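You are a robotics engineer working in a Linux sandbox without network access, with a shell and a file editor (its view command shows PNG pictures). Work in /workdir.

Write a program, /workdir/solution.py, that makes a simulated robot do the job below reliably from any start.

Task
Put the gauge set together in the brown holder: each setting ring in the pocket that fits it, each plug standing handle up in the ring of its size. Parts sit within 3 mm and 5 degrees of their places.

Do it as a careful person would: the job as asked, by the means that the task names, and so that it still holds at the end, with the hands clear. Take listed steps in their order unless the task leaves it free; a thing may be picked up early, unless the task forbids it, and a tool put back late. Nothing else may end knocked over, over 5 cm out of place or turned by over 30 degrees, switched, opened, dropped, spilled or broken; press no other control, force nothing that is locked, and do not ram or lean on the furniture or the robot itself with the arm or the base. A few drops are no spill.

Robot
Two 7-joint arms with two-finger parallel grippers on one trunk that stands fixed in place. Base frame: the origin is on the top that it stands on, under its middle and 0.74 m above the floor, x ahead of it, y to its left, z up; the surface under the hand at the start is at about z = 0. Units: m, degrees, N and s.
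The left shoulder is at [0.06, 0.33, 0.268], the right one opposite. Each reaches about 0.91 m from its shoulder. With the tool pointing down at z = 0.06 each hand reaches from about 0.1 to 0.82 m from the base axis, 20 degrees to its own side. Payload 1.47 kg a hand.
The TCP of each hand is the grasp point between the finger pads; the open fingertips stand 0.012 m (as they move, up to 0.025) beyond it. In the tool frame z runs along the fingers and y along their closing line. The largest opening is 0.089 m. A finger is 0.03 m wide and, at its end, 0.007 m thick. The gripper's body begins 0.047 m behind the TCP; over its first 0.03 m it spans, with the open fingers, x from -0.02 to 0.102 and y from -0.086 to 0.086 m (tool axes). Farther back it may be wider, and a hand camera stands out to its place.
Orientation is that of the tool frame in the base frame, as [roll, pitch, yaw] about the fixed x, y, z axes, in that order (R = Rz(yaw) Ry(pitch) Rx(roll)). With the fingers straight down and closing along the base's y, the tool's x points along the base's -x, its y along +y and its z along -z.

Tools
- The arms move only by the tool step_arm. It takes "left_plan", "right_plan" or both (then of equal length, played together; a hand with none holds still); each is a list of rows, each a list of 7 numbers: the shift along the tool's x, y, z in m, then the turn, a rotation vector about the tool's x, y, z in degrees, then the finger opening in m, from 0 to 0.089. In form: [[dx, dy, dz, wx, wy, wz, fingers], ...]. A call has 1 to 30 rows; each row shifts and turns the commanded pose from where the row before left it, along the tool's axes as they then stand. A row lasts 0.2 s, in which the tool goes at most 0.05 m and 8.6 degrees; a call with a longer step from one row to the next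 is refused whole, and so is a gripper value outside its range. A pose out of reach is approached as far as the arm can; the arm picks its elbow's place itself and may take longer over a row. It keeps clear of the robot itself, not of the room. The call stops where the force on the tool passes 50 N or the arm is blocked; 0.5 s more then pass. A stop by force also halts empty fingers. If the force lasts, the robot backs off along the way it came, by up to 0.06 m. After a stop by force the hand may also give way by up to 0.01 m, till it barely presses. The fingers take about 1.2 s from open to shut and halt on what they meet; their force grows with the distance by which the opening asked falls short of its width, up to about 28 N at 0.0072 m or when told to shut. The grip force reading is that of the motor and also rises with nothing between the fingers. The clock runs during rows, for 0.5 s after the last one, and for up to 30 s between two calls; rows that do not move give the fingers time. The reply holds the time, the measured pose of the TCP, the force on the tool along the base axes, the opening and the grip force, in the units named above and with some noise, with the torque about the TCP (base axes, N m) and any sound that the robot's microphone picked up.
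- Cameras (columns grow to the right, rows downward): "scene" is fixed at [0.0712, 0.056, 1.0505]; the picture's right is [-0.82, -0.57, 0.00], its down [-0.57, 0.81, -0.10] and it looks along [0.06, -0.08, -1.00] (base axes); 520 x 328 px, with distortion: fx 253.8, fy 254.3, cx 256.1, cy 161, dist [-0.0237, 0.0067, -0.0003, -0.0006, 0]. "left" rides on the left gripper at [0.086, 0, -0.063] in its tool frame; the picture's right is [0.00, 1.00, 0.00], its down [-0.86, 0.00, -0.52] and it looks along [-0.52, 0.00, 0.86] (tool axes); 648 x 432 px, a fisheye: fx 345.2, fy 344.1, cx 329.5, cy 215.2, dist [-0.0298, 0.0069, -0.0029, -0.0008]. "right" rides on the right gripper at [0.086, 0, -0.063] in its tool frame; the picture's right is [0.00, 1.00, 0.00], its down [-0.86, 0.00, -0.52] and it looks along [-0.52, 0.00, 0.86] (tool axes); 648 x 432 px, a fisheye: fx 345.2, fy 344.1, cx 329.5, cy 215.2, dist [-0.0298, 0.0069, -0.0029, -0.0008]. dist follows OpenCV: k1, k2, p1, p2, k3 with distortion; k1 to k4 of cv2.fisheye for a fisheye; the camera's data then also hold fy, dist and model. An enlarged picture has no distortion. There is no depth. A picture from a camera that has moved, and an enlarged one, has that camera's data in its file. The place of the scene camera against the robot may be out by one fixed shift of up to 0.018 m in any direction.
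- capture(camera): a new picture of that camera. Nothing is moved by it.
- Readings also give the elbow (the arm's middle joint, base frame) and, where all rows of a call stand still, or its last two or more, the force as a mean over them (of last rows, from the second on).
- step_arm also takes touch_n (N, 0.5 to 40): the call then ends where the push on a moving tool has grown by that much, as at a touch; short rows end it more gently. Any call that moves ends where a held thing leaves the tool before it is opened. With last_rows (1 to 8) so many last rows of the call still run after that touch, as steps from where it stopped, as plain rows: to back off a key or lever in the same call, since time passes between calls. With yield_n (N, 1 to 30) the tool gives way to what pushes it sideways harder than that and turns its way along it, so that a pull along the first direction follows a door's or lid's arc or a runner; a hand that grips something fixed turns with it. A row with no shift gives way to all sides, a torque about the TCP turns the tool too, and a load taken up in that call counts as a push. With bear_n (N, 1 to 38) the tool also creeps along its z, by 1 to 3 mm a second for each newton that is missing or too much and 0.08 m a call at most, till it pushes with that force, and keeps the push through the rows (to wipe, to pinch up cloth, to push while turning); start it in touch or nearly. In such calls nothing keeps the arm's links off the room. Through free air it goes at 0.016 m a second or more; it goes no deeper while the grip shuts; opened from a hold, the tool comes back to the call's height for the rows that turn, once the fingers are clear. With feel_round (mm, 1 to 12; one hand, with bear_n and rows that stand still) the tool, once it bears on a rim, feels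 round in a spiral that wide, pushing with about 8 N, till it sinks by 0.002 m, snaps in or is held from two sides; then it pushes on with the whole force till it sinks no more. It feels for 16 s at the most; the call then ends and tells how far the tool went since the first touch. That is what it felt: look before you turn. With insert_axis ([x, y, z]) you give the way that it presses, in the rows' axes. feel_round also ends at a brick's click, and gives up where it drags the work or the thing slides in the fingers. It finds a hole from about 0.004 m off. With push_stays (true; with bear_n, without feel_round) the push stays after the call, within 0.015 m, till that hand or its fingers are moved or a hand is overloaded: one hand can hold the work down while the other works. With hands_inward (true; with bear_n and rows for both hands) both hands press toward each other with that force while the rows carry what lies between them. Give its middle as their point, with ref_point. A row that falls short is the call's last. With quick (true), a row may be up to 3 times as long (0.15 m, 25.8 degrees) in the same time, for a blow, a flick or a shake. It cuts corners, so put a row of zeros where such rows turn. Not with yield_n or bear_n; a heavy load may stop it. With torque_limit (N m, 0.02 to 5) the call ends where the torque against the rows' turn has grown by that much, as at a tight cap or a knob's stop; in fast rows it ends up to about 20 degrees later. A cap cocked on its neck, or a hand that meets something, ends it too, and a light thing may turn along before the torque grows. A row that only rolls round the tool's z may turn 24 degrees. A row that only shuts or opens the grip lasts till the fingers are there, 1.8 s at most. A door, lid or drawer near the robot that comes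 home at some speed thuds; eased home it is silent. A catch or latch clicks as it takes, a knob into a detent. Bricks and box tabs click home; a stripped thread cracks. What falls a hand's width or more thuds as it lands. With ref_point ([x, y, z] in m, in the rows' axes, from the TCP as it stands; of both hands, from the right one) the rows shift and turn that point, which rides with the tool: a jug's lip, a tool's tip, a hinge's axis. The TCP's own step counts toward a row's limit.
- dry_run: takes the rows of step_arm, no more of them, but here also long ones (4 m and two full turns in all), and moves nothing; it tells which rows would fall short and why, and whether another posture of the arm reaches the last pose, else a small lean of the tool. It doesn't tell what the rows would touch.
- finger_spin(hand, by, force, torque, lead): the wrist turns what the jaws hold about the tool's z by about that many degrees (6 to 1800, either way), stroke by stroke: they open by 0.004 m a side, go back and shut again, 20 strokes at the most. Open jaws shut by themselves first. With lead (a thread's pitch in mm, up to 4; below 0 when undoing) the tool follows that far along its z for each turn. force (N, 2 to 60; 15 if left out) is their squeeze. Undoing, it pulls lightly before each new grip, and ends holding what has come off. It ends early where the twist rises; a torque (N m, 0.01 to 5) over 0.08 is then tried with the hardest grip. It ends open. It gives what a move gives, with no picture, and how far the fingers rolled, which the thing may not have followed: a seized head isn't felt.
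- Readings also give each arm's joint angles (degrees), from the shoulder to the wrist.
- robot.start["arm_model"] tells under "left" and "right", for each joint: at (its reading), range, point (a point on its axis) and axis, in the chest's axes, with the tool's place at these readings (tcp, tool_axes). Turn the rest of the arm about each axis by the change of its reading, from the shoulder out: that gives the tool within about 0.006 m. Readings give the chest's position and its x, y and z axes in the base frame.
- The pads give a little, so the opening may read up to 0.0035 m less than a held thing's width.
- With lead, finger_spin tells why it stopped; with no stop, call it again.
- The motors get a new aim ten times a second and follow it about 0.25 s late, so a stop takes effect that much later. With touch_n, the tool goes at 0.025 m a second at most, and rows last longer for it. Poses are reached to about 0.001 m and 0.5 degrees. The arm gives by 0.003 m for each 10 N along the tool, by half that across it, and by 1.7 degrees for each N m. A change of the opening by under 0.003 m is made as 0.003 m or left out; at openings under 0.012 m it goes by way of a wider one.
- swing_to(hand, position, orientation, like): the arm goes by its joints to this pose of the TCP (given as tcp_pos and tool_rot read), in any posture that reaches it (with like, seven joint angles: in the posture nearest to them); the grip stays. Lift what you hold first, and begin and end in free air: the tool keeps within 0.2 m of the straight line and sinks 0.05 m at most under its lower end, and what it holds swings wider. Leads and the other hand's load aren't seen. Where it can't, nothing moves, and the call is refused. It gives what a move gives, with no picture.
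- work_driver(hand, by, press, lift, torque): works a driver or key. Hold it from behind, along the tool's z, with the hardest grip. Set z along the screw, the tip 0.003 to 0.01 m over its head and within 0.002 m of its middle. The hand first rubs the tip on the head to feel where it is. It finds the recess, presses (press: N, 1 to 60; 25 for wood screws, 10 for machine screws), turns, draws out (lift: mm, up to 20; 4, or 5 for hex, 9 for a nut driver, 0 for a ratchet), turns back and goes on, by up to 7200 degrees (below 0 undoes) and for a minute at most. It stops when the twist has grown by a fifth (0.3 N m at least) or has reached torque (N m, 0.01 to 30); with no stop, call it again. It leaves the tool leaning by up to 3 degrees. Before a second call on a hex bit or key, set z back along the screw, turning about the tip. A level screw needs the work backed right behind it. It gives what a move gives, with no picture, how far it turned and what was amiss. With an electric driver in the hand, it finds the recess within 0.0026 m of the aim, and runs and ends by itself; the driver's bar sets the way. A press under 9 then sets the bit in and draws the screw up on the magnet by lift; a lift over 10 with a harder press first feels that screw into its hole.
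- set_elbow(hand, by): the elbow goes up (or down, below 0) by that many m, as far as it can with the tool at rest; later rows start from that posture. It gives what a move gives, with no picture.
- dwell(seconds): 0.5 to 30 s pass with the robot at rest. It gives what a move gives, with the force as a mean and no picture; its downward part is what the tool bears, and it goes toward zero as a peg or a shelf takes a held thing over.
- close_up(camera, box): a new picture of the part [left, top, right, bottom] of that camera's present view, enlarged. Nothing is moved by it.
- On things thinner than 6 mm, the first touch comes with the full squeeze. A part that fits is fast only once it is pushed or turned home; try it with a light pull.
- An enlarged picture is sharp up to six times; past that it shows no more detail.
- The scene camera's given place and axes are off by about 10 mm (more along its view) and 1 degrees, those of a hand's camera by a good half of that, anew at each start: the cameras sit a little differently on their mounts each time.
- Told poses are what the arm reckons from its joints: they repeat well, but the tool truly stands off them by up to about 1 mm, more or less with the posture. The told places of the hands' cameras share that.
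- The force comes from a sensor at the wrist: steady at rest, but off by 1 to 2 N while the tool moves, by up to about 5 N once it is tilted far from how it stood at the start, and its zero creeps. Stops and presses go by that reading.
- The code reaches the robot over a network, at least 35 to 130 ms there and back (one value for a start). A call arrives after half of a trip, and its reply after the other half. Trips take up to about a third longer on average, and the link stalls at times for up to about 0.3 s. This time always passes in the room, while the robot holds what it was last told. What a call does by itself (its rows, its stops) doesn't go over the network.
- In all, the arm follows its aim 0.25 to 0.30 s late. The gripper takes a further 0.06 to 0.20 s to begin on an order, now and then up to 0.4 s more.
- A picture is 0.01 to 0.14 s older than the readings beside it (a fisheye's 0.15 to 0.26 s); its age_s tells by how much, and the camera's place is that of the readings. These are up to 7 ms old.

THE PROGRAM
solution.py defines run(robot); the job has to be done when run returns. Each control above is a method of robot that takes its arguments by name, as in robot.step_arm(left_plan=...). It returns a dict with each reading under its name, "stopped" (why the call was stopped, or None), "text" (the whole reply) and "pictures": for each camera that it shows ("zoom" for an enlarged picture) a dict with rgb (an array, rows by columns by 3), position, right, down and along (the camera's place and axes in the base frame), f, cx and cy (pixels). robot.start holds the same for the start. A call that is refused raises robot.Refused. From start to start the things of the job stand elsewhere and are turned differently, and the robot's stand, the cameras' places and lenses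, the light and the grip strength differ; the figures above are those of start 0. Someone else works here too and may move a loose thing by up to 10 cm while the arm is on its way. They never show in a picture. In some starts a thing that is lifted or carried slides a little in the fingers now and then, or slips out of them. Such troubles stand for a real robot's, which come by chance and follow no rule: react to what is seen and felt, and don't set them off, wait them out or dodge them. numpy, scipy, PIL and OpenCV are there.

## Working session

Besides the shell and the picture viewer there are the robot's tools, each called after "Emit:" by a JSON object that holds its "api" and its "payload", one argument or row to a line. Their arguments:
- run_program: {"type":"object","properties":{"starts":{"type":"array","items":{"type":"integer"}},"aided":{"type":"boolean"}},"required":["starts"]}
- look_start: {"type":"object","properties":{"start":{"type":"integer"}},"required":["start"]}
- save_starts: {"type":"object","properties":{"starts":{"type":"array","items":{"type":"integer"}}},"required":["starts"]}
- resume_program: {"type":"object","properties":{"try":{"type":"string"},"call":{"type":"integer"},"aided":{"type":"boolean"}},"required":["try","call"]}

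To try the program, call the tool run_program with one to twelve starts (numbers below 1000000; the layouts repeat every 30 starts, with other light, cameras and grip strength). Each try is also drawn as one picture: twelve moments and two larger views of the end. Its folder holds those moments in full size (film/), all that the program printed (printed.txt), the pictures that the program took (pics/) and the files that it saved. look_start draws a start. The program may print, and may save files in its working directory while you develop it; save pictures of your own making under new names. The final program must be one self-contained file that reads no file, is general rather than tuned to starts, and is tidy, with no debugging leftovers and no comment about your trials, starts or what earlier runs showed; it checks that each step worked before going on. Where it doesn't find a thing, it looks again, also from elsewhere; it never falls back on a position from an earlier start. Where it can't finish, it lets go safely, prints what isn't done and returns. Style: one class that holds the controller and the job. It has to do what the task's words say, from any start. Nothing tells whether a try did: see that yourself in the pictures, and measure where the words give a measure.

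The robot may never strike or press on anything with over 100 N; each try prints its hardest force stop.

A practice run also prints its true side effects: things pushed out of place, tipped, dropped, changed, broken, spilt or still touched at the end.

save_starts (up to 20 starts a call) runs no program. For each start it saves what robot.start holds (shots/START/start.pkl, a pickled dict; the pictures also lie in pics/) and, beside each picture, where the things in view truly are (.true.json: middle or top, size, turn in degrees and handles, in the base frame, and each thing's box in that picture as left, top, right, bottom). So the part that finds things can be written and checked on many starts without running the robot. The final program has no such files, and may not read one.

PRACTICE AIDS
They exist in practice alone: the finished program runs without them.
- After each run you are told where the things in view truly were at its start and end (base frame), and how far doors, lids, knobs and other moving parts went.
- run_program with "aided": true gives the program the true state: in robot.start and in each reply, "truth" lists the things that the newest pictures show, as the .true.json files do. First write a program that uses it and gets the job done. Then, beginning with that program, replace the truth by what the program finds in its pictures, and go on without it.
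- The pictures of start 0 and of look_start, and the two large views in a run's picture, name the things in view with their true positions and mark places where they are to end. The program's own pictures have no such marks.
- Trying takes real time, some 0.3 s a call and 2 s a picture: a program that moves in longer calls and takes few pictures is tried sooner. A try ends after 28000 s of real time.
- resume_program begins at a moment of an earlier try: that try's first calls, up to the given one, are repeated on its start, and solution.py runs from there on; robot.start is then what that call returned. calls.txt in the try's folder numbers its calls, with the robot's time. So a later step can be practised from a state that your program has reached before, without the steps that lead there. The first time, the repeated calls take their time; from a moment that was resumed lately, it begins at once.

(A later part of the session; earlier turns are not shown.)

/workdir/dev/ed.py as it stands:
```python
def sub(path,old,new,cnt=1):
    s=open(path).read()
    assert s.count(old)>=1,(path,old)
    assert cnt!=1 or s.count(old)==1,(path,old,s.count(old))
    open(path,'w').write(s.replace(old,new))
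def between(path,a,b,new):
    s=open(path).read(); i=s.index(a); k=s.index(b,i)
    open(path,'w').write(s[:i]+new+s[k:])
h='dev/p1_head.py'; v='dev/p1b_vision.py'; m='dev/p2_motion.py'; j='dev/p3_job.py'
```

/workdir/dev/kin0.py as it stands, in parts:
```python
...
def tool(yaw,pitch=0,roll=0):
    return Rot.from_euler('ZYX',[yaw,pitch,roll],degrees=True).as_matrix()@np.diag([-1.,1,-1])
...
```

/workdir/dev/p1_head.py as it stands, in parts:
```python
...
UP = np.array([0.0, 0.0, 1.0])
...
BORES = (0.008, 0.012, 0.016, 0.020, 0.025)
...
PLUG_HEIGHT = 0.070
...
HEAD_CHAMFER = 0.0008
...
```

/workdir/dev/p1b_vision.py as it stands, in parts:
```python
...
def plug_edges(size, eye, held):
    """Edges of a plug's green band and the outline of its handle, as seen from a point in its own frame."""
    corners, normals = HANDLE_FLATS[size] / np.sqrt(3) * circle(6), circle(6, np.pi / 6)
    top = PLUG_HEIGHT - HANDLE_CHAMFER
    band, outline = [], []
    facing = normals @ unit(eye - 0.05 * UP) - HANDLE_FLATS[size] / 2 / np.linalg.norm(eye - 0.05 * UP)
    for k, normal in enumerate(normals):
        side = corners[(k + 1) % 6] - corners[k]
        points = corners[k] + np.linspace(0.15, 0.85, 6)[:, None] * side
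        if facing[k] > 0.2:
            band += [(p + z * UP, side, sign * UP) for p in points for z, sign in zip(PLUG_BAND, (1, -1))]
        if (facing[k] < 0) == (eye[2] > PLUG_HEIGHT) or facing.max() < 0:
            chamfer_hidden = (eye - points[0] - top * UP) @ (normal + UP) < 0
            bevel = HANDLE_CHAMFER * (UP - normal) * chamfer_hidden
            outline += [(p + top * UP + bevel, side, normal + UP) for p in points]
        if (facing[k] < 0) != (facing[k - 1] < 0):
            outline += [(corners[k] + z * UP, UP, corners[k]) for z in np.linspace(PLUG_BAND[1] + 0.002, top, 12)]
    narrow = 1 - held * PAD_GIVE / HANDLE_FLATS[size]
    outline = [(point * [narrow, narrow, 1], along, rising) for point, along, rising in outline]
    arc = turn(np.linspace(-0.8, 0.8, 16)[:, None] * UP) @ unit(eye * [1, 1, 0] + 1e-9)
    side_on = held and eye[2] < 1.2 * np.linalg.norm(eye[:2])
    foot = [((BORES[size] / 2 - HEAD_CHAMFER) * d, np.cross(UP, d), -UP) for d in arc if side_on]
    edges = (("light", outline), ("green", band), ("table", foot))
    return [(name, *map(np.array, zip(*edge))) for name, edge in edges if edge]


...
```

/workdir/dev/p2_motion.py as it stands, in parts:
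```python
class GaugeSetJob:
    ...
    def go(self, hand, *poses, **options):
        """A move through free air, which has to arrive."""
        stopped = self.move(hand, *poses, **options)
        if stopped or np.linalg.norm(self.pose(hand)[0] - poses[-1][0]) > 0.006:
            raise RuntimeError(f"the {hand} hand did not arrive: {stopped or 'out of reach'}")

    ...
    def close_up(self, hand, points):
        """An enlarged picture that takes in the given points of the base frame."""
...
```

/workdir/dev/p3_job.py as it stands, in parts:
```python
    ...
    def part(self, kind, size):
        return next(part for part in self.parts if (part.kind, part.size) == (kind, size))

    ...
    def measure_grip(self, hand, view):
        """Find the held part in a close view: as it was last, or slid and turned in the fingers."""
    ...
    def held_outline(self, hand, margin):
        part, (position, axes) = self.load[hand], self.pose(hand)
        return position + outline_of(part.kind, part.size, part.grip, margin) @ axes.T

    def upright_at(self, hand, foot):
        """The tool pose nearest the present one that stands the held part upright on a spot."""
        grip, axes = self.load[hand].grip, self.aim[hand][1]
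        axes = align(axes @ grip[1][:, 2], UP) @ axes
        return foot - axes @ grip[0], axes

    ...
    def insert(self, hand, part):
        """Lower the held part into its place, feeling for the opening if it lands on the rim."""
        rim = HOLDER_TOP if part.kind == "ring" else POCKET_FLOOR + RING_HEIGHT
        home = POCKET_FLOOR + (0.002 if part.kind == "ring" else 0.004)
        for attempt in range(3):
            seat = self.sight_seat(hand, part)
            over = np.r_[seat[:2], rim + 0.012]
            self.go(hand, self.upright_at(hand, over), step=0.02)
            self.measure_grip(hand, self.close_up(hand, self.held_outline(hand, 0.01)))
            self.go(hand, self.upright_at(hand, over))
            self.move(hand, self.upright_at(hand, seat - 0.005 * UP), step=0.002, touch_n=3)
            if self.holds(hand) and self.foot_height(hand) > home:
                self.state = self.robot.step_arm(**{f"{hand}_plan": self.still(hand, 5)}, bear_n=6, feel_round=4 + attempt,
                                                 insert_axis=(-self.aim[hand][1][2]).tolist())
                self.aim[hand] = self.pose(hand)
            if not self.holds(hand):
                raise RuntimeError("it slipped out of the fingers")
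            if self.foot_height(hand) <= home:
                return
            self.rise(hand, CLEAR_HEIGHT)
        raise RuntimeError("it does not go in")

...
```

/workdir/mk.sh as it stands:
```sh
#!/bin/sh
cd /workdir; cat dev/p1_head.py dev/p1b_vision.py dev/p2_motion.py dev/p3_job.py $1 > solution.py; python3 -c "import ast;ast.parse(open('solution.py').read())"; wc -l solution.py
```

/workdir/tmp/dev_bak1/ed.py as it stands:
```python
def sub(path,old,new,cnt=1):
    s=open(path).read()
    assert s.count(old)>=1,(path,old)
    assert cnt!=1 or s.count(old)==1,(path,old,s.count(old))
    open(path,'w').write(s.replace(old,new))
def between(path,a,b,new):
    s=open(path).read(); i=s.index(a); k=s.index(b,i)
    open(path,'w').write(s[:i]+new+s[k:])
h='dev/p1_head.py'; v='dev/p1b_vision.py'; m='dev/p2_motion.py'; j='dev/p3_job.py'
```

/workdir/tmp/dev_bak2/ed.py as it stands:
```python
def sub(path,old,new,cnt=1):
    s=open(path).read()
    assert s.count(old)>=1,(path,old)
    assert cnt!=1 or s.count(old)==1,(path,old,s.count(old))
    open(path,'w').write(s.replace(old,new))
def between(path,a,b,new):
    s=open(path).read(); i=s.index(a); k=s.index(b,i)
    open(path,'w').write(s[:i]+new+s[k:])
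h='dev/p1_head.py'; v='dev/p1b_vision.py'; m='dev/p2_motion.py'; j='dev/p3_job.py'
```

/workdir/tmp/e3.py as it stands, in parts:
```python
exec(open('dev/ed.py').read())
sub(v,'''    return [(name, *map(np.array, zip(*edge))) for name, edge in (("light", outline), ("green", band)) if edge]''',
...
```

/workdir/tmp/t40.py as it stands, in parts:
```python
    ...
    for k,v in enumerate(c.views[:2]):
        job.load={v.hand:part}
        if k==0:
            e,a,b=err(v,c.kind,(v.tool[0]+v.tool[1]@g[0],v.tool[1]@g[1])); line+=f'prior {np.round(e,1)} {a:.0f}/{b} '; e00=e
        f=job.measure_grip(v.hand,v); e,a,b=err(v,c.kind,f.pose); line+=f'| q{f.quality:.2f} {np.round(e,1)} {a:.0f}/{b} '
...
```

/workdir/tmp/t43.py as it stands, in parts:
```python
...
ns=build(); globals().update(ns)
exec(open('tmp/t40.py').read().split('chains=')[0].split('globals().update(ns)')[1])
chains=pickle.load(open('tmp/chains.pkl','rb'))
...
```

View /workdir/tmp/a.png

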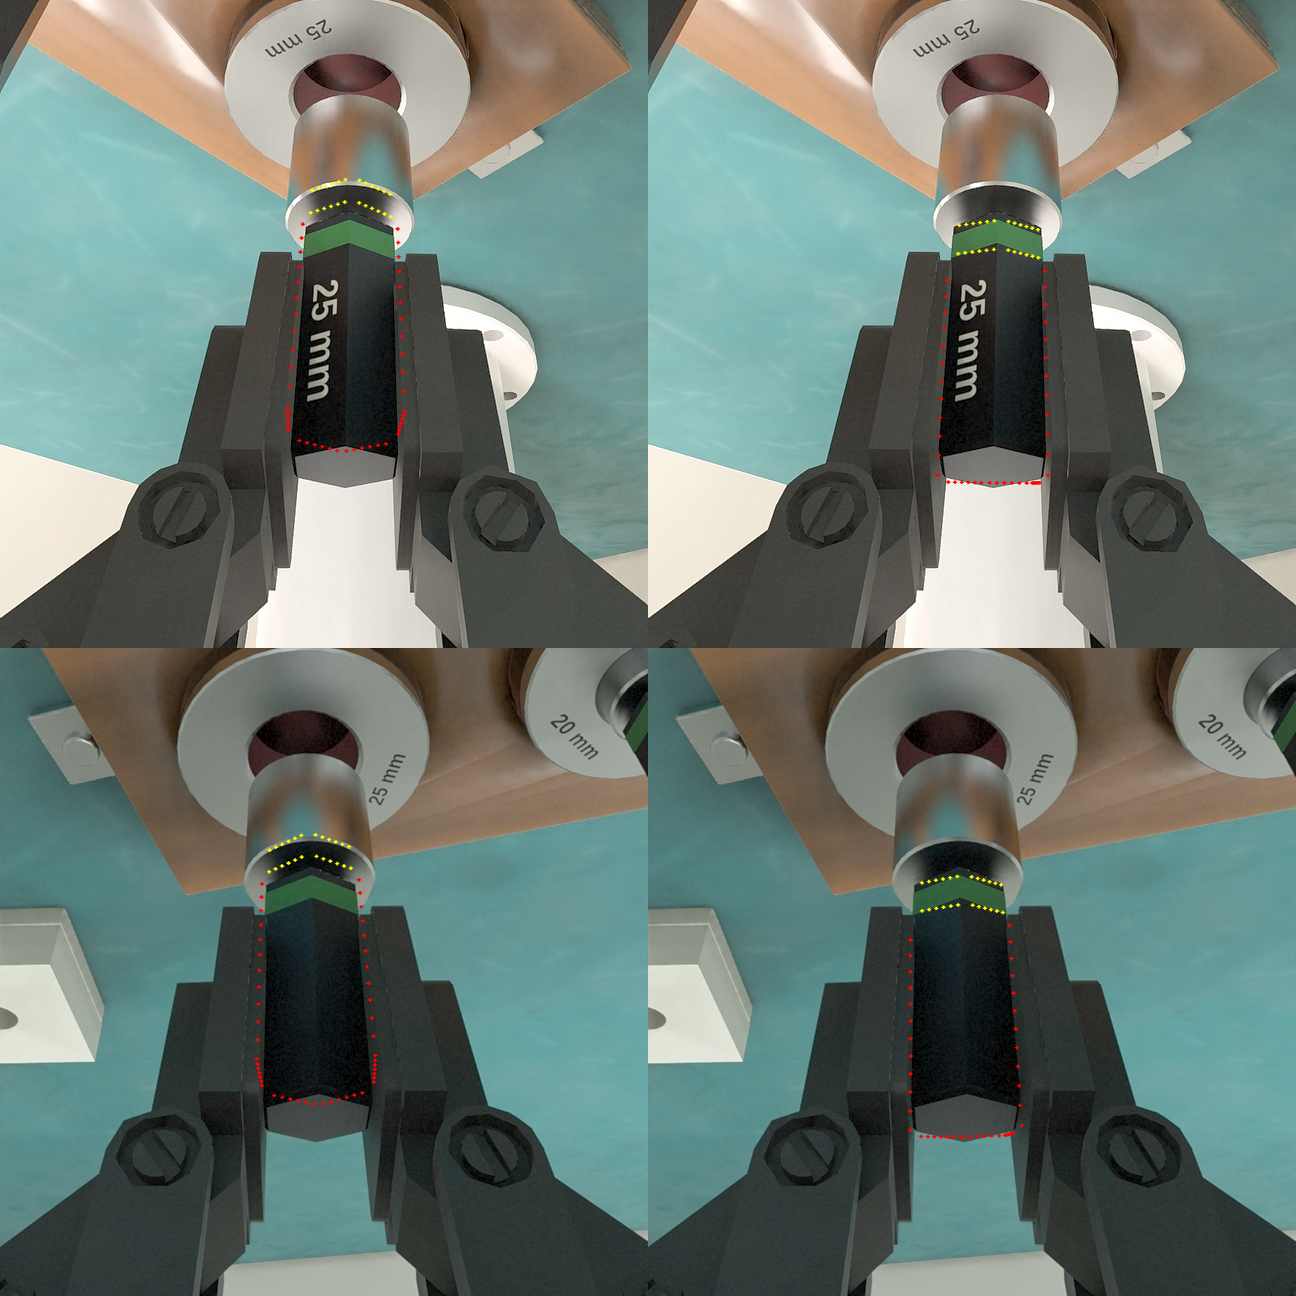

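```bash
cd /workdir; python3 - <<'EOF'
exec(open('dev/ed.py').read())
sub(v,'''    side_on = held and eye[2] < 1.2 * np.linalg.norm(eye[:2])
    foot = [((BORES[size] / 2 - HEAD_CHAMFER) * d, np.cross(UP, d), -UP) for d in arc if side_on]
''','''    foot = [((BORES[size] / 2 - HEAD_CHAMFER) * d, np.cross(UP, d), -UP) for d in arc if held and eye[2] < PLUG_HEIGHT]
''')
sub(v,'''    """Edges of a plug's green band and the outline of its handle, as seen from a point in its own frame."""''',
'''    """Edges of a plug's green band and the outline of its handle, as seen from a point in its own frame.

    A held plug that is seen from the side shows its lean only together with its foot, against the table.
    """''')
sub(j,'''            self.measure_grip(hand, self.close_up(hand, self.held_outline(hand, 0.01)))
            self.go(hand, self.upright_at(hand, over))
''','''            if part.kind == "ring" or (self.camera[hand].offset - part.grip[0]) @ part.grip[1][:, 2] > PLUG_HEIGHT:
                self.measure_grip(hand, self.close_up(hand, self.held_outline(hand, 0.01)))
                self.go(hand, self.upright_at(hand, over))
''')
sub('tmp/t40.py',"        job.load={v.hand:part}\n","        job.load={v.hand:part}\n        if k and c.kind=='plug' and ((v.origin-v.tool[0])@v.tool[1]-part.grip[0])@part.grip[1][:,2]<PLUG_HEIGHT: break\n")
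EOF
(python3 tmp/t40.py plug > tmp/o1.txt &  python3 tmp/t40.py steep | cut -d'|' -f2,3 | tr '\n' ';'; wait); echo; cat tmp/o1.txt; python3 tmp/t34.py 015_start7 017_start7 018_start7 018_start12 | tail -30 | cut -c1-200
```

```text
 q0.70 [0.4 0.1 1. ] 3/2 ; q0.71 [-1.4 -0.1  0.8] 2/1 ; q0.73 [-0.4  0.5  0.6] 1/1 ; q0.86 [0.9 0.2 1.9] 0/1 | q0.84 [0.5 0.8 1.4] 0/1 ; q0.87 [-1.9  0.2  1.5] 6/5 ; q0.85 [-2.4  0.7  0.9] 4/2 ; q0.67 [-1.  -0.8  1.1] 1/1 ; q0.63 [0.1 0.7 0.7] 0/1 ; q0.79 [1.5 0.2 0.8] 2/0 ; q0.78 [-0.3  1.2  0.6] 0/1 ; q0.70 [1.2 1.  0.5] 3/1 ; q0.75 [0.4 0.3 0.5] 0/0 ; q0.69 [-0.9  1.  -0.4] 0/1 | q0.66 [-0.8  1.1  0.4] 0/1 ; q0.74 [-0.4 -0.1  0.7] 5/9 ; q0.71 [1.2 0.4 1.2] 0/1 ; q0.91 [0.5 0.3 2.6] 4/2 ; q0.47 [ 0.  -0.3  0.7] 0/4 | q0.32 [ 1.6 -1.2 -5.1] 14/18 ;17 mean [0.94 0.57 1.18 1.39] 90% [1.7 1.1 1.9 2.8];
015_start12 542 1 p-15 w14.4 prior [-1.3  0.3  3.8] 0/0 | q0.75 [-1.4  0.8  2.9] 0/0 | q0.66 [-0.4  0.6  2.3] 2/2 
26 mean [0.69 0.57 0.73 0.24] 90% [1.4 1.1 1.3 0.4]
77 796 1.67 l 2 z32 q0.63 sh0.69 err [-1.  0.  4.] tilt 99/90 E [0.   0.56 0.04 0.05 0.02]  3.0s
77 901 1.50 l 2 z8 q0.90 sh1.00 err [-2. -0. -0.] tilt 91/90 E [0.   0.   0.11 0.01 0.  ] GOOD 0.8s
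77 909 1.71 l 2 z8 q0.71 sh0.62 err [-3. -0. -0.] tilt 91/90 E [0.   0.   0.41 0.   0.01] GOOD 2.5s
77 917 1.75 l 2 z8 q0.87 sh0.98 err [-2. -0.  0.] tilt 91/90 E [0.   0.   0.11 0.01 0.  ] GOOD 0.5s
77 925 1.70 l 3 z9 q0.88 sh0.93 err [-2.  2.  4.] tilt 93/92 E [0.   0.   0.   0.29 0.01]  2.5s
77 986 1.70 l 4 z11 q0.84 sh1.00 err [-1. -1.  1.] tilt 95/95 E [0.   0.   0.   0.   0.26] GOOD 1.5s
87 819 1.74 l 3 z9 q0.81 sh0.86 err [-1. -1.  1.] tilt 93/93 E [0.   0.   0.   0.29 0.01] GOOD 1.2s
87 850 1.36 l 3 z9 q0.90 sh0.95 err [-2.  0.  0.] tilt 93/93 E [0.   0.   0.   0.4  0.01] GOOD 1.3s
87 906 1.50 l 4 z12 q0.86 sh0.86 err [-2. -0. -2.] tilt 94/94 E [0.   0.   0.   0.   0.37] GOOD 2.4s
87 949 1.27 l 4 z11 q0.96 sh1.00 err [-2.  1.  4.] tilt 95/95 E [0.   0.   0.   0.   0.12]  2.6s
812 567 1.43 l 0 z7 q0.92 sh1.00 err [-2.  0.  0.] tilt 90/90 E [0.15 0.02 0.01 0.01 0.01] GOOD 0.7s
812 613 1.36 l 0 z37 q0.84 sh0.88 err [-1.  2.  2.] tilt 91/90 E [0.65 0.02 0.05 0.06 0.02] GOOD 2.2s
812 680 1.51 l 1 z7 q0.82 sh0.81 err [-0.  0.  0.] tilt 90/90 E [0.   0.25 0.04 0.01 0.01] GOOD 1.2s
812 707 1.28 l 1 z7 q0.87 sh0.93 err [-1.  2.  0.] tilt 90/90 E [0.   0.21 0.02 0.01 0.02] GOOD 0.2s
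812 736 1.26 l 1 z7 q0.85 sh1.00 err [-0.  1.  1.] tilt 90/90 E [0.   0.32 0.04 0.03 0.02] GOOD 0.3s
812 888 1.59 l 2 z8 q0.90 sh1.00 err [-0.  0. -0.] tilt 91/90 E [0.   0.   0.25 0.01 0.  ] GOOD 0.7s
812 924 1.32 l 2 z8 q0.75 sh0.95 err [0. 1. 1.] tilt 91/90 E [0.   0.   0.46 0.01 0.01] GOOD 1.9s
812 954 1.35 l 2 z8 q0.79 sh0.93 err [-0.  1.  0.] tilt 91/90 E [0.   0.   0.42 0.02 0.01] GOOD 1.7s
812 1019 1.27 l 2 z8 q0.82 sh1.00 err [-2.  1. -0.] tilt 92/90 E [0.   0.   0.14 0.02 0.01] GOOD 0.7s
812 1099 1.19 l 3 z9 q0.89 sh0.93 err [-1.  0.  0.] tilt 93/92 E [0.   0.   0.   0.35 0.02] GOOD 1.3s
812 1159 1.10 l 4 z24 q0.89 sh0.98 err [-1.  1.  2.] tilt 121/120 E [0.  0.  0.  0.  0.3] GOOD 2.5s
812 1181 1.20 l 4 z24 q0.76 sh0.97 err [-2.  1.  5.] tilt 124/120 E [0.  0.  0.  0.  0.3]  2.5s
812 1217 1.66 l 4 z11 q0.89 sh0.88 err [-1.  1.  1.] tilt 95/95 E [0.45 0.04 0.02 0.07 0.12]  1.5s
812 1225 1.64 l 4 z11 q0.85 sh0.76 err [-1.  2.  4.] tilt 96/95 E [0.   0.   0.   0.   0.12]  2.6s
812 1233 1.36 l 4 z11 q0.93 sh1.00 err [-2.  1.  1.] tilt 96/95 E [0.  0.  0.  0.  0.2] GOOD 1.5s
812 1276 1.64 l 4 z11 q0.88 sh0.90 err [-1.  0.  1.] tilt 95/95 E [0.   0.   0.   0.   0.13] GOOD 1.5s
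812 1319 1.64 l 4 z11 q0.89 sh0.88 err [-1.  0.  1.] tilt 96/95 E [0.46 0.05 0.02 0.08 0.13]  1.4s
812 1327 1.64 l 4 z11 q0.84 sh0.90 err [-1.  2.  4.] tilt 98/95 E [0.   0.   0.   0.   0.07]  2.2s
812 1335 1.34 l 4 z11 q0.93 sh1.00 err [-1.  1.  1.] tilt 96/95 E [0.   0.   0.   0.   0.21] GOOD 1.3s
812 1374 1.63 l 4 z11 q0.89 sh0.88 err [-1.  0.  1.] tilt 95/95 E [0.   0.   0.   0.   0.13] GOOD 1.5s
```

```bash
cd /workdir; ./mk.sh dev/trace.py; timeout 550 python3 tmp/t15.py 2>&1 | tail -32 | cut -c1-170
```

```text
1608 solution.py
 0 r0        r0        r0        l2        l1        r2        r1        r1        r1        r5F       10s
 1 l0        r1        r1        l1        r2        r2        r1        r1        r1        r1        9s
 2 r0        r0        r1        r1        r6(-15)   r1        r1        r0        r0        r1        11s
 3 l5F       r1        l0        l0        l3        r2        r1        r1        r3        l3(-15)   11s
 4 r0        l1        l0        l7F       l1        r2        r1        r1        r1        r5F       10s
 5 l0        l5F       l1        r5F       r5F       r2        r1        r2        r3(-15)   r3(-15)   11s
 6 l0        r0        l1        l1        r3        r2        r1        r1        r6F       r2        11s
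 7 l0        l0        r1        l1        r2        r2        r1        r1        r1        r2        9s
 8 l0        r0        r1        l1        r7        r3        r1        r4        r1        r1        9s
 9 r0        r1        r1        l1        l1        r2        r1        r1        r1        r5F       9s
10 r0        l1        l1        l2        l4        r6(-15)   r1        r5(-15)   l2        r4(-15)   12s
11 l1        r1        l1        l0        r5F       r3        r1        r2        r3        r5F       9s
12 l1        l1        r1        r1        r4        r2        r1        r1        r1        r2        10s
13 l0        r0        l1        r6(-15)   r2        r2        r1        r1        r1        r2        10s
14 l1        l1        l5F       r1        r1        r2        r1        r1        r1        r0        9s
15 l1        l1        l13F      l1        l1        r4        r2        l1        l0        r0        11s
16 r5        r1        r0        l1        r2        r2        r1        r1        r1        r1        9s
17 l0        r0        l1        l1        r2        r2        r1        r1        r1        r3        9s
18 l0        r1        l1        l1        r2        r2        r1        r1        r1        r1        9s
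19 l1        r2        r0        l1        l1        r3        r1        r1        r0        r0        9s
20 l0        r0        r1        l2        l1        r2        r1        r1        r1        r2        9s
21 r1        r1        r3        r4        r2        r2        r1        r1        r2        r1        9s
22 r1        r1        r1        r2        r2        r2        r1        r1        r2        r4        9s
23 l0        l1        r1        r0        r1        r2        r1        r0        r6(-15)   r1        11s
24 r5F       r1        l1        l1        r2        r2        r1        r0        r1        r2        9s
25 l2        r1        r0        l0        r6(-15)   r3        r1        r3        r0        r1        11s
26 r0        l1        r1        l5F       l6F       r2        r2        r1        r1        r5F       10s
27 l0        l1        r1        l1        l1        r2        r1        r1        r1        r12(-30)  12s
28 r1        l0        r1        l1        r2        r2        r1        r1        r1        r2        10s
29 r0        r1        r2        r6(-15)   r2        r2        r1        r1        r2        r1        10s
```

Emit:
{"api": "run_program", "payload": {
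  "starts": [35,38,39,43,44,46,47,48,49,54,58,59],
  "aided": true
}}

```text
start 35: the simulator could not run this start; take another

start 38: the simulator could not run this start; take another

start 39: the program ran to its end; ended at 654 s after 456 calls; force stops 0; side effects: none; picture: runs/019_start39/film.png
truly, at the start (base frame, m): setting ring middle [0.21, 0.162, 0.009], turned 175.0 degrees; setting plug middle [0.323, -0.316, 0.043], turned -90.0 degrees; setting ring middle [0.37, -0.083, 0.009], turned 26.0 degrees; setting plug middle [0.322, -0.415, 0.043], turned -90.0 degrees; setting ring middle [0.454, -0.229, 0.009], turned -157.0 degrees; setting plug middle [0.323, -0.269, 0.043], turned -90.0 degrees; setting ring middle [0.337, 0.092, 0.009], turned 161.0 degrees; setting plug middle [0.451, -0.319, 0.035], turned 77.0 degrees; setting ring middle [0.409, 0.216, 0.009], turned -42.0 degrees; setting plug middle [0.23, -0.441, 0.035], turned -169.0 degrees; inner link middle [0.34, 0.4, 0.015], turned -94.0 degrees; stock tub middle [0.55, 0.025, 0.03], turned -87.0 degrees; outer plate middle [0.265, 0.399, 0.022], turned -90.0 degrees; inner link middle [0.41, 0.46, 0.015], turned -88.0 degrees; gauge stand middle [0.323, -0.365, 0.012], turned -90.0 degrees; outer plate middle [0.205, 0.399, 0.022], turned -90.0 degrees
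truly, at the end (base frame, m): setting ring middle [0.225, 0.014, 0.021], turned 176.0 degrees; setting plug middle [0.225, 0.014, 0.047], turned -45.0 degrees; setting ring middle [0.225, -0.04, 0.021], turned 25.0 degrees; setting plug middle [0.225, -0.04, 0.047], turned -30.0 degrees; setting ring middle [0.225, -0.102, 0.021], turned -126.0 degrees; setting plug middle [0.225, -0.101, 0.047], turned -60.0 degrees; setting ring middle [0.225, -0.169, 0.021], turned 148.0 degrees; setting plug middle [0.225, -0.169, 0.047], turned 121.0 degrees; setting ring middle [0.225, -0.242, 0.021], turned -95.0 degrees; setting plug middle [0.225, -0.242, 0.047], turned -133.0 degrees
All rings and plugs are in place.

start 43: the simulator could not run this start; take another

start 44: the program ran to its end; ended at 3302 s after 2006 calls; force stops 0; side effects: none; picture: runs/019_start44/film.png
truly, at the start (base frame, m): setting ring middle [0.385, 0.31, 0.009], turned -55.0 degrees; setting plug middle [0.321, -0.377, 0.043], turned -88.0 degrees; setting ring middle [0.326, 0.286, 0.009], turned -87.0 degrees; setting plug middle [0.324, -0.477, 0.043], turned -88.0 degrees; setting ring middle [0.234, 0.315, 0.009], turned 96.0 degrees; setting plug middle [0.32, -0.331, 0.043], turned -88.0 degrees; setting ring middle [0.154, 0.165, 0.009], turned -80.0 degrees; setting plug middle [0.522, -0.244, 0.035], turned -97.0 degrees; setting ring middle [0.362, 0.186, 0.009], turned 3.0 degrees; setting plug middle [0.394, -0.105, 0.035], turned 63.0 degrees; inner link middle [0.39, 0.45, 0.015], turned -94.0 degrees; stock tub middle [0.6, 0.075, 0.03], turned -87.0 degrees; outer plate middle [0.315, 0.449, 0.022], turned -90.0 degrees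; inner link middle [0.46, 0.51, 0.015], turned -88.0 degrees; outer plate middle [0.255, 0.449, 0.022], turned -90.0 degrees; outer plate middle [0.315, 0.561, 0.022], turned -90.0 degrees
truly, at the end (base frame, m): setting ring middle [0.275, 0.064, 0.021], turned -99.0 degrees; setting plug middle [0.275, 0.065, 0.047], turned -15.0 degrees; setting ring middle [0.275, 0.009, 0.021], turned -150.0 degrees; setting plug middle [0.275, 0.009, 0.047], turned 14.0 degrees; setting ring middle [0.785, 0.442, 0.021], turned -102.0 degrees; setting plug middle [0.32, -0.331, 0.043], turned -88.0 degrees; setting ring middle [0.275, -0.119, 0.021], turned -108.0 degrees; setting plug middle [0.275, -0.119, 0.047], turned -59.0 degrees; setting ring middle [0.275, -0.192, 0.021], turned -58.0 degrees; setting plug middle [0.275, -0.192, 0.047], turned 46.0 degrees
Trouble with the 16 mm ring: it is no longer where it was.
Trouble with the 16 mm ring: the right hand was stopped on its way: stopped (left hand): the arm was blocked (arm near the other arm); the commanded pose is now the measured one.
Trouble with the 16 mm ring: the left hand did not arrive: stopped in row 5 (left hand): the held thing left the tool; the commanded pose is now the measured one.
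Trouble with the 16 mm ring: the left hand was stopped on its way: stopped (left hand): the held thing left the tool; the commanded pose is now the measured one.
Trouble with the 16 mm ring: it was not found.
Trouble with the 16 mm ring: it was not found.
Trouble with the 16 mm ring: it was not found.
Trouble with the 16 mm ring: it was not found.
Trouble with the 16 mm ring: it was not found.
Trouble with the 16 mm ring: it was not found.
Trouble with the 16 mm ring: it was not found.
Trouble with the 16 mm ring: it was not found.
Trouble with the 16 mm ring: it was not found.
Trouble with the 16 mm ring: it was not found.
Not in place: the 16 mm ring, the 16 mm plug.

start 46: the program ran to its end; ended at 894 s after 633 calls; force stops 0; side effects: none; picture: runs/019_start46/film.png
truly, at the start (base frame, m): setting ring middle [0.148, 0.177, 0.009], turned -127.0 degrees; setting plug middle [0.287, -0.442, 0.043], turned -92.0 degrees; setting ring middle [0.19, 0.242, 0.009], turned -43.0 degrees; setting plug middle [0.284, -0.542, 0.043], turned -92.0 degrees; setting ring middle [0.413, -0.23, 0.009], turned 19.0 degrees; setting plug middle [0.288, -0.396, 0.043], turned -92.0 degrees; setting ring middle [0.138, 0.006, 0.009], turned -171.0 degrees; setting plug middle [0.487, -0.55, 0.035], turned 176.0 degrees; setting ring middle [0.308, 0.141, 0.009], turned 107.0 degrees; setting plug middle [0.352, -0.43, 0.035], turned -9.0 degrees; inner link middle [0.39, 0.35, 0.015], turned -94.0 degrees; outer plate middle [0.315, 0.349, 0.022], turned -90.0 degrees; stock tub middle [0.6, -0.025, 0.03], turned -87.0 degrees; outer plate middle [0.255, 0.349, 0.022], turned -90.0 degrees; inner link middle [0.46, 0.41, 0.015], turned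 -88.0 degrees; plate rest middle [0.285, 0.405, 0.01], turned -90.0 degrees
truly, at the end (base frame, m): setting ring middle [0.275, -0.036, 0.021], turned -110.0 degrees; setting plug middle [0.275, -0.036, 0.047], turned -15.0 degrees; setting ring middle [0.274, -0.092, 0.021], turned -159.0 degrees; setting plug middle [0.275, -0.092, 0.047], turned -30.0 degrees; setting ring middle [0.275, -0.153, 0.021], turned 49.0 degrees; setting plug middle [0.275, -0.153, 0.047], turned -61.0 degrees; setting ring middle [0.274, -0.219, 0.021], turned 139.0 degrees; setting plug middle [0.274, -0.219, 0.047], turned -120.0 degrees; setting ring middle [0.275, -0.292, 0.021], turned 31.0 degrees; setting plug middle [0.275, -0.292, 0.047], turned 16.0 degrees
Trouble with the 12 mm ring: the right hand did not arrive: stopped in row 5 (right hand): the held thing left the tool; the commanded pose is now the measured one.
Trouble with the 12 mm ring: the left hand did not arrive: stopped in row 5 (left hand): the held thing left the tool; the commanded pose is now the measured one.
Trouble with the 20 mm ring: the right hand did not arrive: stopped in row 6 (right hand): the held thing left the tool; the commanded pose is now the measured one.
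Trouble with the 20 mm ring: the left hand did not arrive: stopped in row 5 (left hand): the held thing left the tool; the commanded pose is now the measured one.
Trouble with the 25 mm ring: it is no longer where it was.
Trouble with the 12 mm plug: its ring does not seem to sit right.
All rings and plugs are in place.

start 47: the program ran to its end; ended at 704 s after 515 calls; force stops 0; side effects: none; picture: runs/019_start47/film.png
truly, at the start (base frame, m): setting ring middle [0.179, -0.128, 0.009], turned -92.0 degrees; setting plug middle [0.51, -0.289, 0.043], turned -97.0 degrees; setting ring middle [0.419, -0.114, 0.009], turned -39.0 degrees; setting plug middle [0.499, -0.389, 0.043], turned -97.0 degrees; setting ring middle [0.387, 0.111, 0.009], turned 1.0 degrees; setting plug middle [0.516, -0.244, 0.043], turned -97.0 degrees; setting ring middle [0.407, -0.015, 0.009], turned 92.0 degrees; setting plug middle [0.287, -0.52, 0.035], turned -95.0 degrees; setting ring middle [0.337, 0.18, 0.009], turned -93.0 degrees; setting plug middle [0.196, -0.487, 0.035], turned -156.0 degrees; gauge stand middle [0.505, -0.339, 0.012], turned -97.0 degrees; stock tub middle [0.6, -0.025, 0.03], turned -87.0 degrees; outer plate middle [0.315, 0.349, 0.022], turned -90.0 degrees; inner link middle [0.39, 0.35, 0.015], turned -94.0 degrees; outer plate middle [0.255, 0.349, 0.022], turned -90.0 degrees; inner link middle [0.46, 0.41, 0.015], turned -88.0 degrees
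truly, at the end (base frame, m): setting ring middle [0.275, -0.036, 0.021], turned -63.0 degrees; setting plug middle [0.275, -0.037, 0.047], turned -45.0 degrees; setting ring middle [0.275, -0.091, 0.021], turned -9.0 degrees; setting plug middle [0.275, -0.091, 0.047], turned -75.0 degrees; setting ring middle [0.275, -0.152, 0.021], turned 8.0 degrees; setting plug middle [0.275, -0.152, 0.047], turned -75.0 degrees; setting ring middle [0.275, -0.218, 0.021], turned 69.0 degrees; setting plug middle [0.275, -0.218, 0.047], turned -14.0 degrees; setting ring middle [0.275, -0.291, 0.021], turned -122.0 degrees; setting plug middle [0.275, -0.291, 0.047], turned -121.0 degrees
Trouble with the 16 mm ring: it is no longer where it was.
All rings and plugs are in place.

start 48: the simulator could not run this start; take another

start 49: the program ran to its end; ended at 749 s after 465 calls; force stops 0; side effects: none; picture: runs/019_start49/film.png
truly, at the start (base frame, m): setting ring middle [0.312, 0.312, 0.009], turned 99.0 degrees; setting plug middle [0.283, -0.363, 0.043], turned -95.0 degrees; setting ring middle [0.131, 0.143, 0.009], turned -19.0 degrees; setting plug middle [0.274, -0.462, 0.043], turned -95.0 degrees; setting ring middle [0.434, -0.032, 0.009], turned 179.0 degrees; setting plug middle [0.288, -0.317, 0.043], turned -95.0 degrees; setting ring middle [0.485, 0.129, 0.009], turned -80.0 degrees; setting plug middle [0.435, -0.29, 0.035], turned -41.0 degrees; setting ring middle [0.376, 0.237, 0.009], turned -145.0 degrees; setting plug middle [0.375, -0.163, 0.035], turned 129.0 degrees; inner link middle [0.39, 0.45, 0.015], turned -94.0 degrees; outer plate middle [0.315, 0.449, 0.022], turned -90.0 degrees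; stock tub middle [0.6, 0.075, 0.03], turned -87.0 degrees; inner link middle [0.46, 0.51, 0.015], turned -88.0 degrees; outer plate middle [0.255, 0.449, 0.022], turned -90.0 degrees; inner link middle [0.39, 0.57, 0.015], turned -87.0 degrees
truly, at the end (base frame, m): setting ring middle [0.275, 0.063, 0.021], turned 53.0 degrees; setting plug middle [0.275, 0.063, 0.047], turned -15.0 degrees; setting ring middle [0.275, 0.009, 0.021], turned 85.0 degrees; setting plug middle [0.275, 0.009, 0.047], turned 16.0 degrees; setting ring middle [0.275, -0.053, 0.021], turned -167.0 degrees; setting plug middle [0.275, -0.053, 0.047], turned -45.0 degrees; setting ring middle [0.275, -0.119, 0.021], turned -125.0 degrees; setting plug middle [0.275, -0.119, 0.047], turned 0.0 degrees; setting ring middle [0.275, -0.192, 0.021], turned 171.0 degrees; setting plug middle [0.275, -0.191, 0.047], turned 135.0 degrees
All rings and plugs are in place.

start 54: the program ran to its end; ended at 713 s after 486 calls; force stops 0; side effects: none; picture: runs/019_start54/film.png
truly, at the start (base frame, m): setting ring middle [0.088, -0.15, 0.009], turned -178.0 degrees; setting plug middle [0.436, -0.323, 0.043], turned -61.0 degrees; setting ring middle [0.491, -0.121, 0.009], turned -61.0 degrees; setting plug middle [0.485, -0.41, 0.043], turned -61.0 degrees; setting ring middle [0.365, 0.194, 0.009], turned 1.0 degrees; setting plug middle [0.414, -0.283, 0.043], turned -61.0 degrees; setting ring middle [0.134, -0.024, 0.009], turned -48.0 degrees; setting plug middle [0.443, -0.557, 0.035], turned 59.0 degrees; setting ring middle [0.391, -0.109, 0.009], turned -39.0 degrees; setting plug middle [0.2, -0.544, 0.035], turned 152.0 degrees; gauge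 stand middle [0.461, -0.367, 0.012], turned -61.0 degrees; outer plate middle [0.315, 0.349, 0.022], turned -90.0 degrees; inner link middle [0.39, 0.35, 0.015], turned -94.0 degrees; stock tub middle [0.6, -0.025, 0.03], turned -87.0 degrees; outer plate middle [0.255, 0.349, 0.022], turned -90.0 degrees; inner link middle [0.46, 0.41, 0.015], turned -88.0 degrees
truly, at the end (base frame, m): setting ring middle [0.275, -0.036, 0.021], turned -157.0 degrees; setting plug middle [0.275, -0.036, 0.047], turned -16.0 degrees; setting ring middle [0.275, -0.091, 0.021], turned -78.0 degrees; setting plug middle [0.275, -0.091, 0.047], turned 15.0 degrees; setting ring middle [0.276, -0.152, 0.021], turned -15.0 degrees; setting plug middle [0.275, -0.152, 0.047], turned -15.0 degrees; setting ring middle [0.275, -0.219, 0.021], turned -59.0 degrees; setting plug middle [0.275, -0.219, 0.047], turned 136.0 degrees; setting ring middle [0.275, -0.291, 0.021], turned -34.0 degrees; setting plug middle [0.275, -0.291, 0.047], turned -133.0 degrees
All rings and plugs are in place.

start 58: the program did not end by itself; ended at 301 s after 232 calls; force stops 0; side effects: gs ring12 is still touched; picture: runs/019_start58/film.png
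truly, at the start (base frame, m): setting ring middle [0.275, 0.221, 0.009], turned -87.0 degrees; setting plug middle [0.504, -0.366, 0.043], turned -86.0 degrees; setting ring middle [0.457, -0.015, 0.009], turned 153.0 degrees; setting plug middle [0.51, -0.466, 0.043], turned -86.0 degrees; setting ring middle [0.417, -0.211, 0.009], turned -42.0 degrees; setting plug middle [0.501, -0.32, 0.043], turned -86.0 degrees; setting ring middle [0.545, 0.144, 0.009], turned -172.0 degrees; setting plug middle [0.324, -0.434, 0.035], turned -120.0 degrees; setting ring middle [0.22, 0.143, 0.009], turned 43.0 degrees; setting plug middle [0.38, -0.553, 0.035], turned 91.0 degrees; inner link middle [0.39, 0.35, 0.015], turned -94.0 degrees; outer plate middle [0.315, 0.349, 0.022], turned -90.0 degrees; outer plate middle [0.255, 0.349, 0.022], turned -90.0 degrees; inner link middle [0.46, 0.41, 0.015], turned -88.0 degrees; plate rest middle [0.285, 0.405, 0.01], turned -90.0 degrees; outer plate middle [0.315, 0.461, 0.022], turned -90.0 degrees
truly, at the end (base frame, m): setting ring middle [0.275, -0.035, 0.021], turned -87.0 degrees; setting plug middle [0.504, -0.366, 0.043], turned -86.0 degrees; setting ring middle [0.275, -0.091, 0.104], turned 123.0 degrees; setting plug middle [0.51, -0.466, 0.043], turned -86.0 degrees; setting ring middle [0.417, -0.211, 0.009], turned -42.0 degrees; setting plug middle [0.501, -0.32, 0.043], turned -86.0 degrees; setting ring middle [0.545, 0.144, 0.009], turned -172.0 degrees; setting plug middle [0.324, -0.434, 0.035], turned -120.0 degrees; setting ring middle [0.22, 0.143, 0.009], turned 43.0 degrees; setting plug middle [0.38, -0.553, 0.035], turned 91.0 degrees; stock tub middle [0.6, -0.025, 0.03], turned -87.0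 degrees; gauge stand middle [0.507, -0.416, 0.012], turned -86.0 degrees

start 59: the program ran to its end; ended at 783 s after 541 calls; force stops 0; side effects: none; picture: runs/019_start59/film.png
truly, at the start (base frame, m): setting ring middle [0.19, 0.076, 0.009], turned 164.0 degrees; setting plug middle [0.508, -0.504, 0.043], turned -101.0 degrees; setting ring middle [0.393, -0.261, 0.009], turned -33.0 degrees; setting plug middle [0.489, -0.602, 0.043], turned -101.0 degrees; setting ring middle [0.483, -0.206, 0.009], turned 95.0 degrees; setting plug middle [0.517, -0.459, 0.043], turned -101.0 degrees; setting ring middle [0.125, 0.166, 0.009], turned -98.0 degrees; setting plug middle [0.3, -0.586, 0.035], turned 115.0 degrees; setting ring middle [0.373, 0.079, 0.009], turned -11.0 degrees; setting plug middle [0.406, -0.394, 0.035], turned 23.0 degrees; inner link middle [0.39, 0.25, 0.015], turned -94.0 degrees; stock tub middle [0.6, -0.125, 0.03], turned -87.0 degrees; outer plate middle [0.315, 0.249, 0.022], turned -90.0 degrees; inner link middle [0.46, 0.31, 0.015], turned -88.0 degrees; outer plate middle [0.255, 0.249, 0.022], turned -90.0 degrees; plate rest middle [0.285, 0.305, 0.01], turned -90.0 degrees
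truly, at the end (base frame, m): setting ring middle [0.275, -0.136, 0.021], turned -152.0 degrees; setting plug middle [0.275, -0.136, 0.047], turned -45.0 degrees; setting ring middle [0.276, -0.191, 0.021], turned 80.0 degrees; setting plug middle [0.276, -0.191, 0.047], turned -30.0 degrees; setting ring middle [0.276, -0.252, 0.021], turned 95.0 degrees; setting plug middle [0.276, -0.252, 0.047], turned -60.0 degrees; setting ring middle [0.274, -0.319, 0.021], turned 71.0 degrees; setting plug middle [0.274, -0.319, 0.047], turned 164.0 degrees; setting ring middle [0.276, -0.392, 0.021], turned -43.0 degrees; setting plug middle [0.276, -0.392, 0.047], turned 30.0 degrees
Trouble with the 8 mm ring: the right hand did not arrive: stopped in row 9 (right hand): the held thing left the tool; the commanded pose is now the measured one.
Trouble with the 12 mm ring: it is no longer where it was.
Trouble with the 20 mm ring: the right hand did not arrive: stopped in row 6 (right hand): the held thing left the tool; the commanded pose is now the measured one.
All rings and plugs are in place.
```

```bash
cd /workdir; ls runs | grep 019; tail -5 runs/019_start58/printed.txt; tail -3 runs/019_start58/trace.txt | cut -c1-200; tail -3 runs/019_start58/calls.txt | cut -c1-200; free -m; df -h /workdir | tail -1; du -sh runs; du -sh runs/019*; for r in runs/019*; do tail -1 $r/trace.txt; done
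```

```text
019_start35
019_start38
019_start39
019_start43
019_start44
019_start46
019_start47
019_start48
019_start49
019_start54
019_start58
019_start59
227  295.7    pick -> left cost 0.4 direct True q [ 36.  27.   6. 116.  -4.  37. -16.] w 0.0371 grip [-0.1, -0.0, 31.5]
231  300.3    carry -> True q [ 44.   8.  19. 125.  -4.  47. -24.]
232  300.3    measure_grip -> [firm 0.82 0.84] ring1 q0.82 sh[0.94 0.75] at [274.2, -89.8, 94.8] tilt 0.1 err [-0.8, 1.2, -0.2] true tilt 0 size [0.038, 0.038] grip [0.1, 0.2, 31.6] axis [ 0. -0.]
230 298.1 s dry_run
231 300.3 s step_arm
232 300.5 s close_up
               total        used        free      shared  buff/cache   available
Mem:            3984         348        3277          13         591        3635
Swap:              0           0           0
/dev/vda        252G   11G   71G  13% /
7.8G	runs
23M	runs/019_start35
24M	runs/019_start38
195M	runs/019_start39
29M	runs/019_start43
774M	runs/019_start44
241M	runs/019_start46
204M	runs/019_start47
34M	runs/019_start48
185M	runs/019_start49
192M	runs/019_start54
23M	runs/019_start58
208M	runs/019_start59
217  284.8    insert -> foot 10.8
242  307.6    step_arm right {'touch_n': 4} [458.4, -196.2, 31.1] F [-0.4, 0.8, -0.1] w 0.064  [] 
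456  654.1  real 1778.086618423462 cpu 170.902021464
337  513.1    pick -> right cost 2.2 direct True q [ 80.   8.   2. 145.  -1.  26.  98.] w 0.0556 grip [-0.4, -0.0, 29.9]
2006 3302.4  real 4527.203696727753 cpu 1106.47282518
633  893.6  real 2063.9301471710205 cpu 229.974327879
515  704.1  real 1828.493780374527 cpu 187.404571771
317  497.9    measure plug0 q0.98 sh[1. 1.] at [303.7, -452.2, 8.3] tilt 0.0 err [1.7, 0.8, 0.3] true tilt 0 size [0.016, 0.014]
465  748.7  real 1852.9859054088593 cpu 156.023702705
486  713.4  real 1890.1762599945068 cpu 187.380529468
232  300.3    measure_grip -> [firm 0.82 0.84] ring1 q0.82 sh[0.94 0.75] at [274.2, -89.8, 94.8] tilt 0.1 err [-0.8, 1.2, -0.2] true tilt 0 size [0.038, 0.038] grip [0.1, 0.2, 31.6] axis [ 0. -0.]
541  782.6  real 1936.6951506137848 cpu 202.254597064
```

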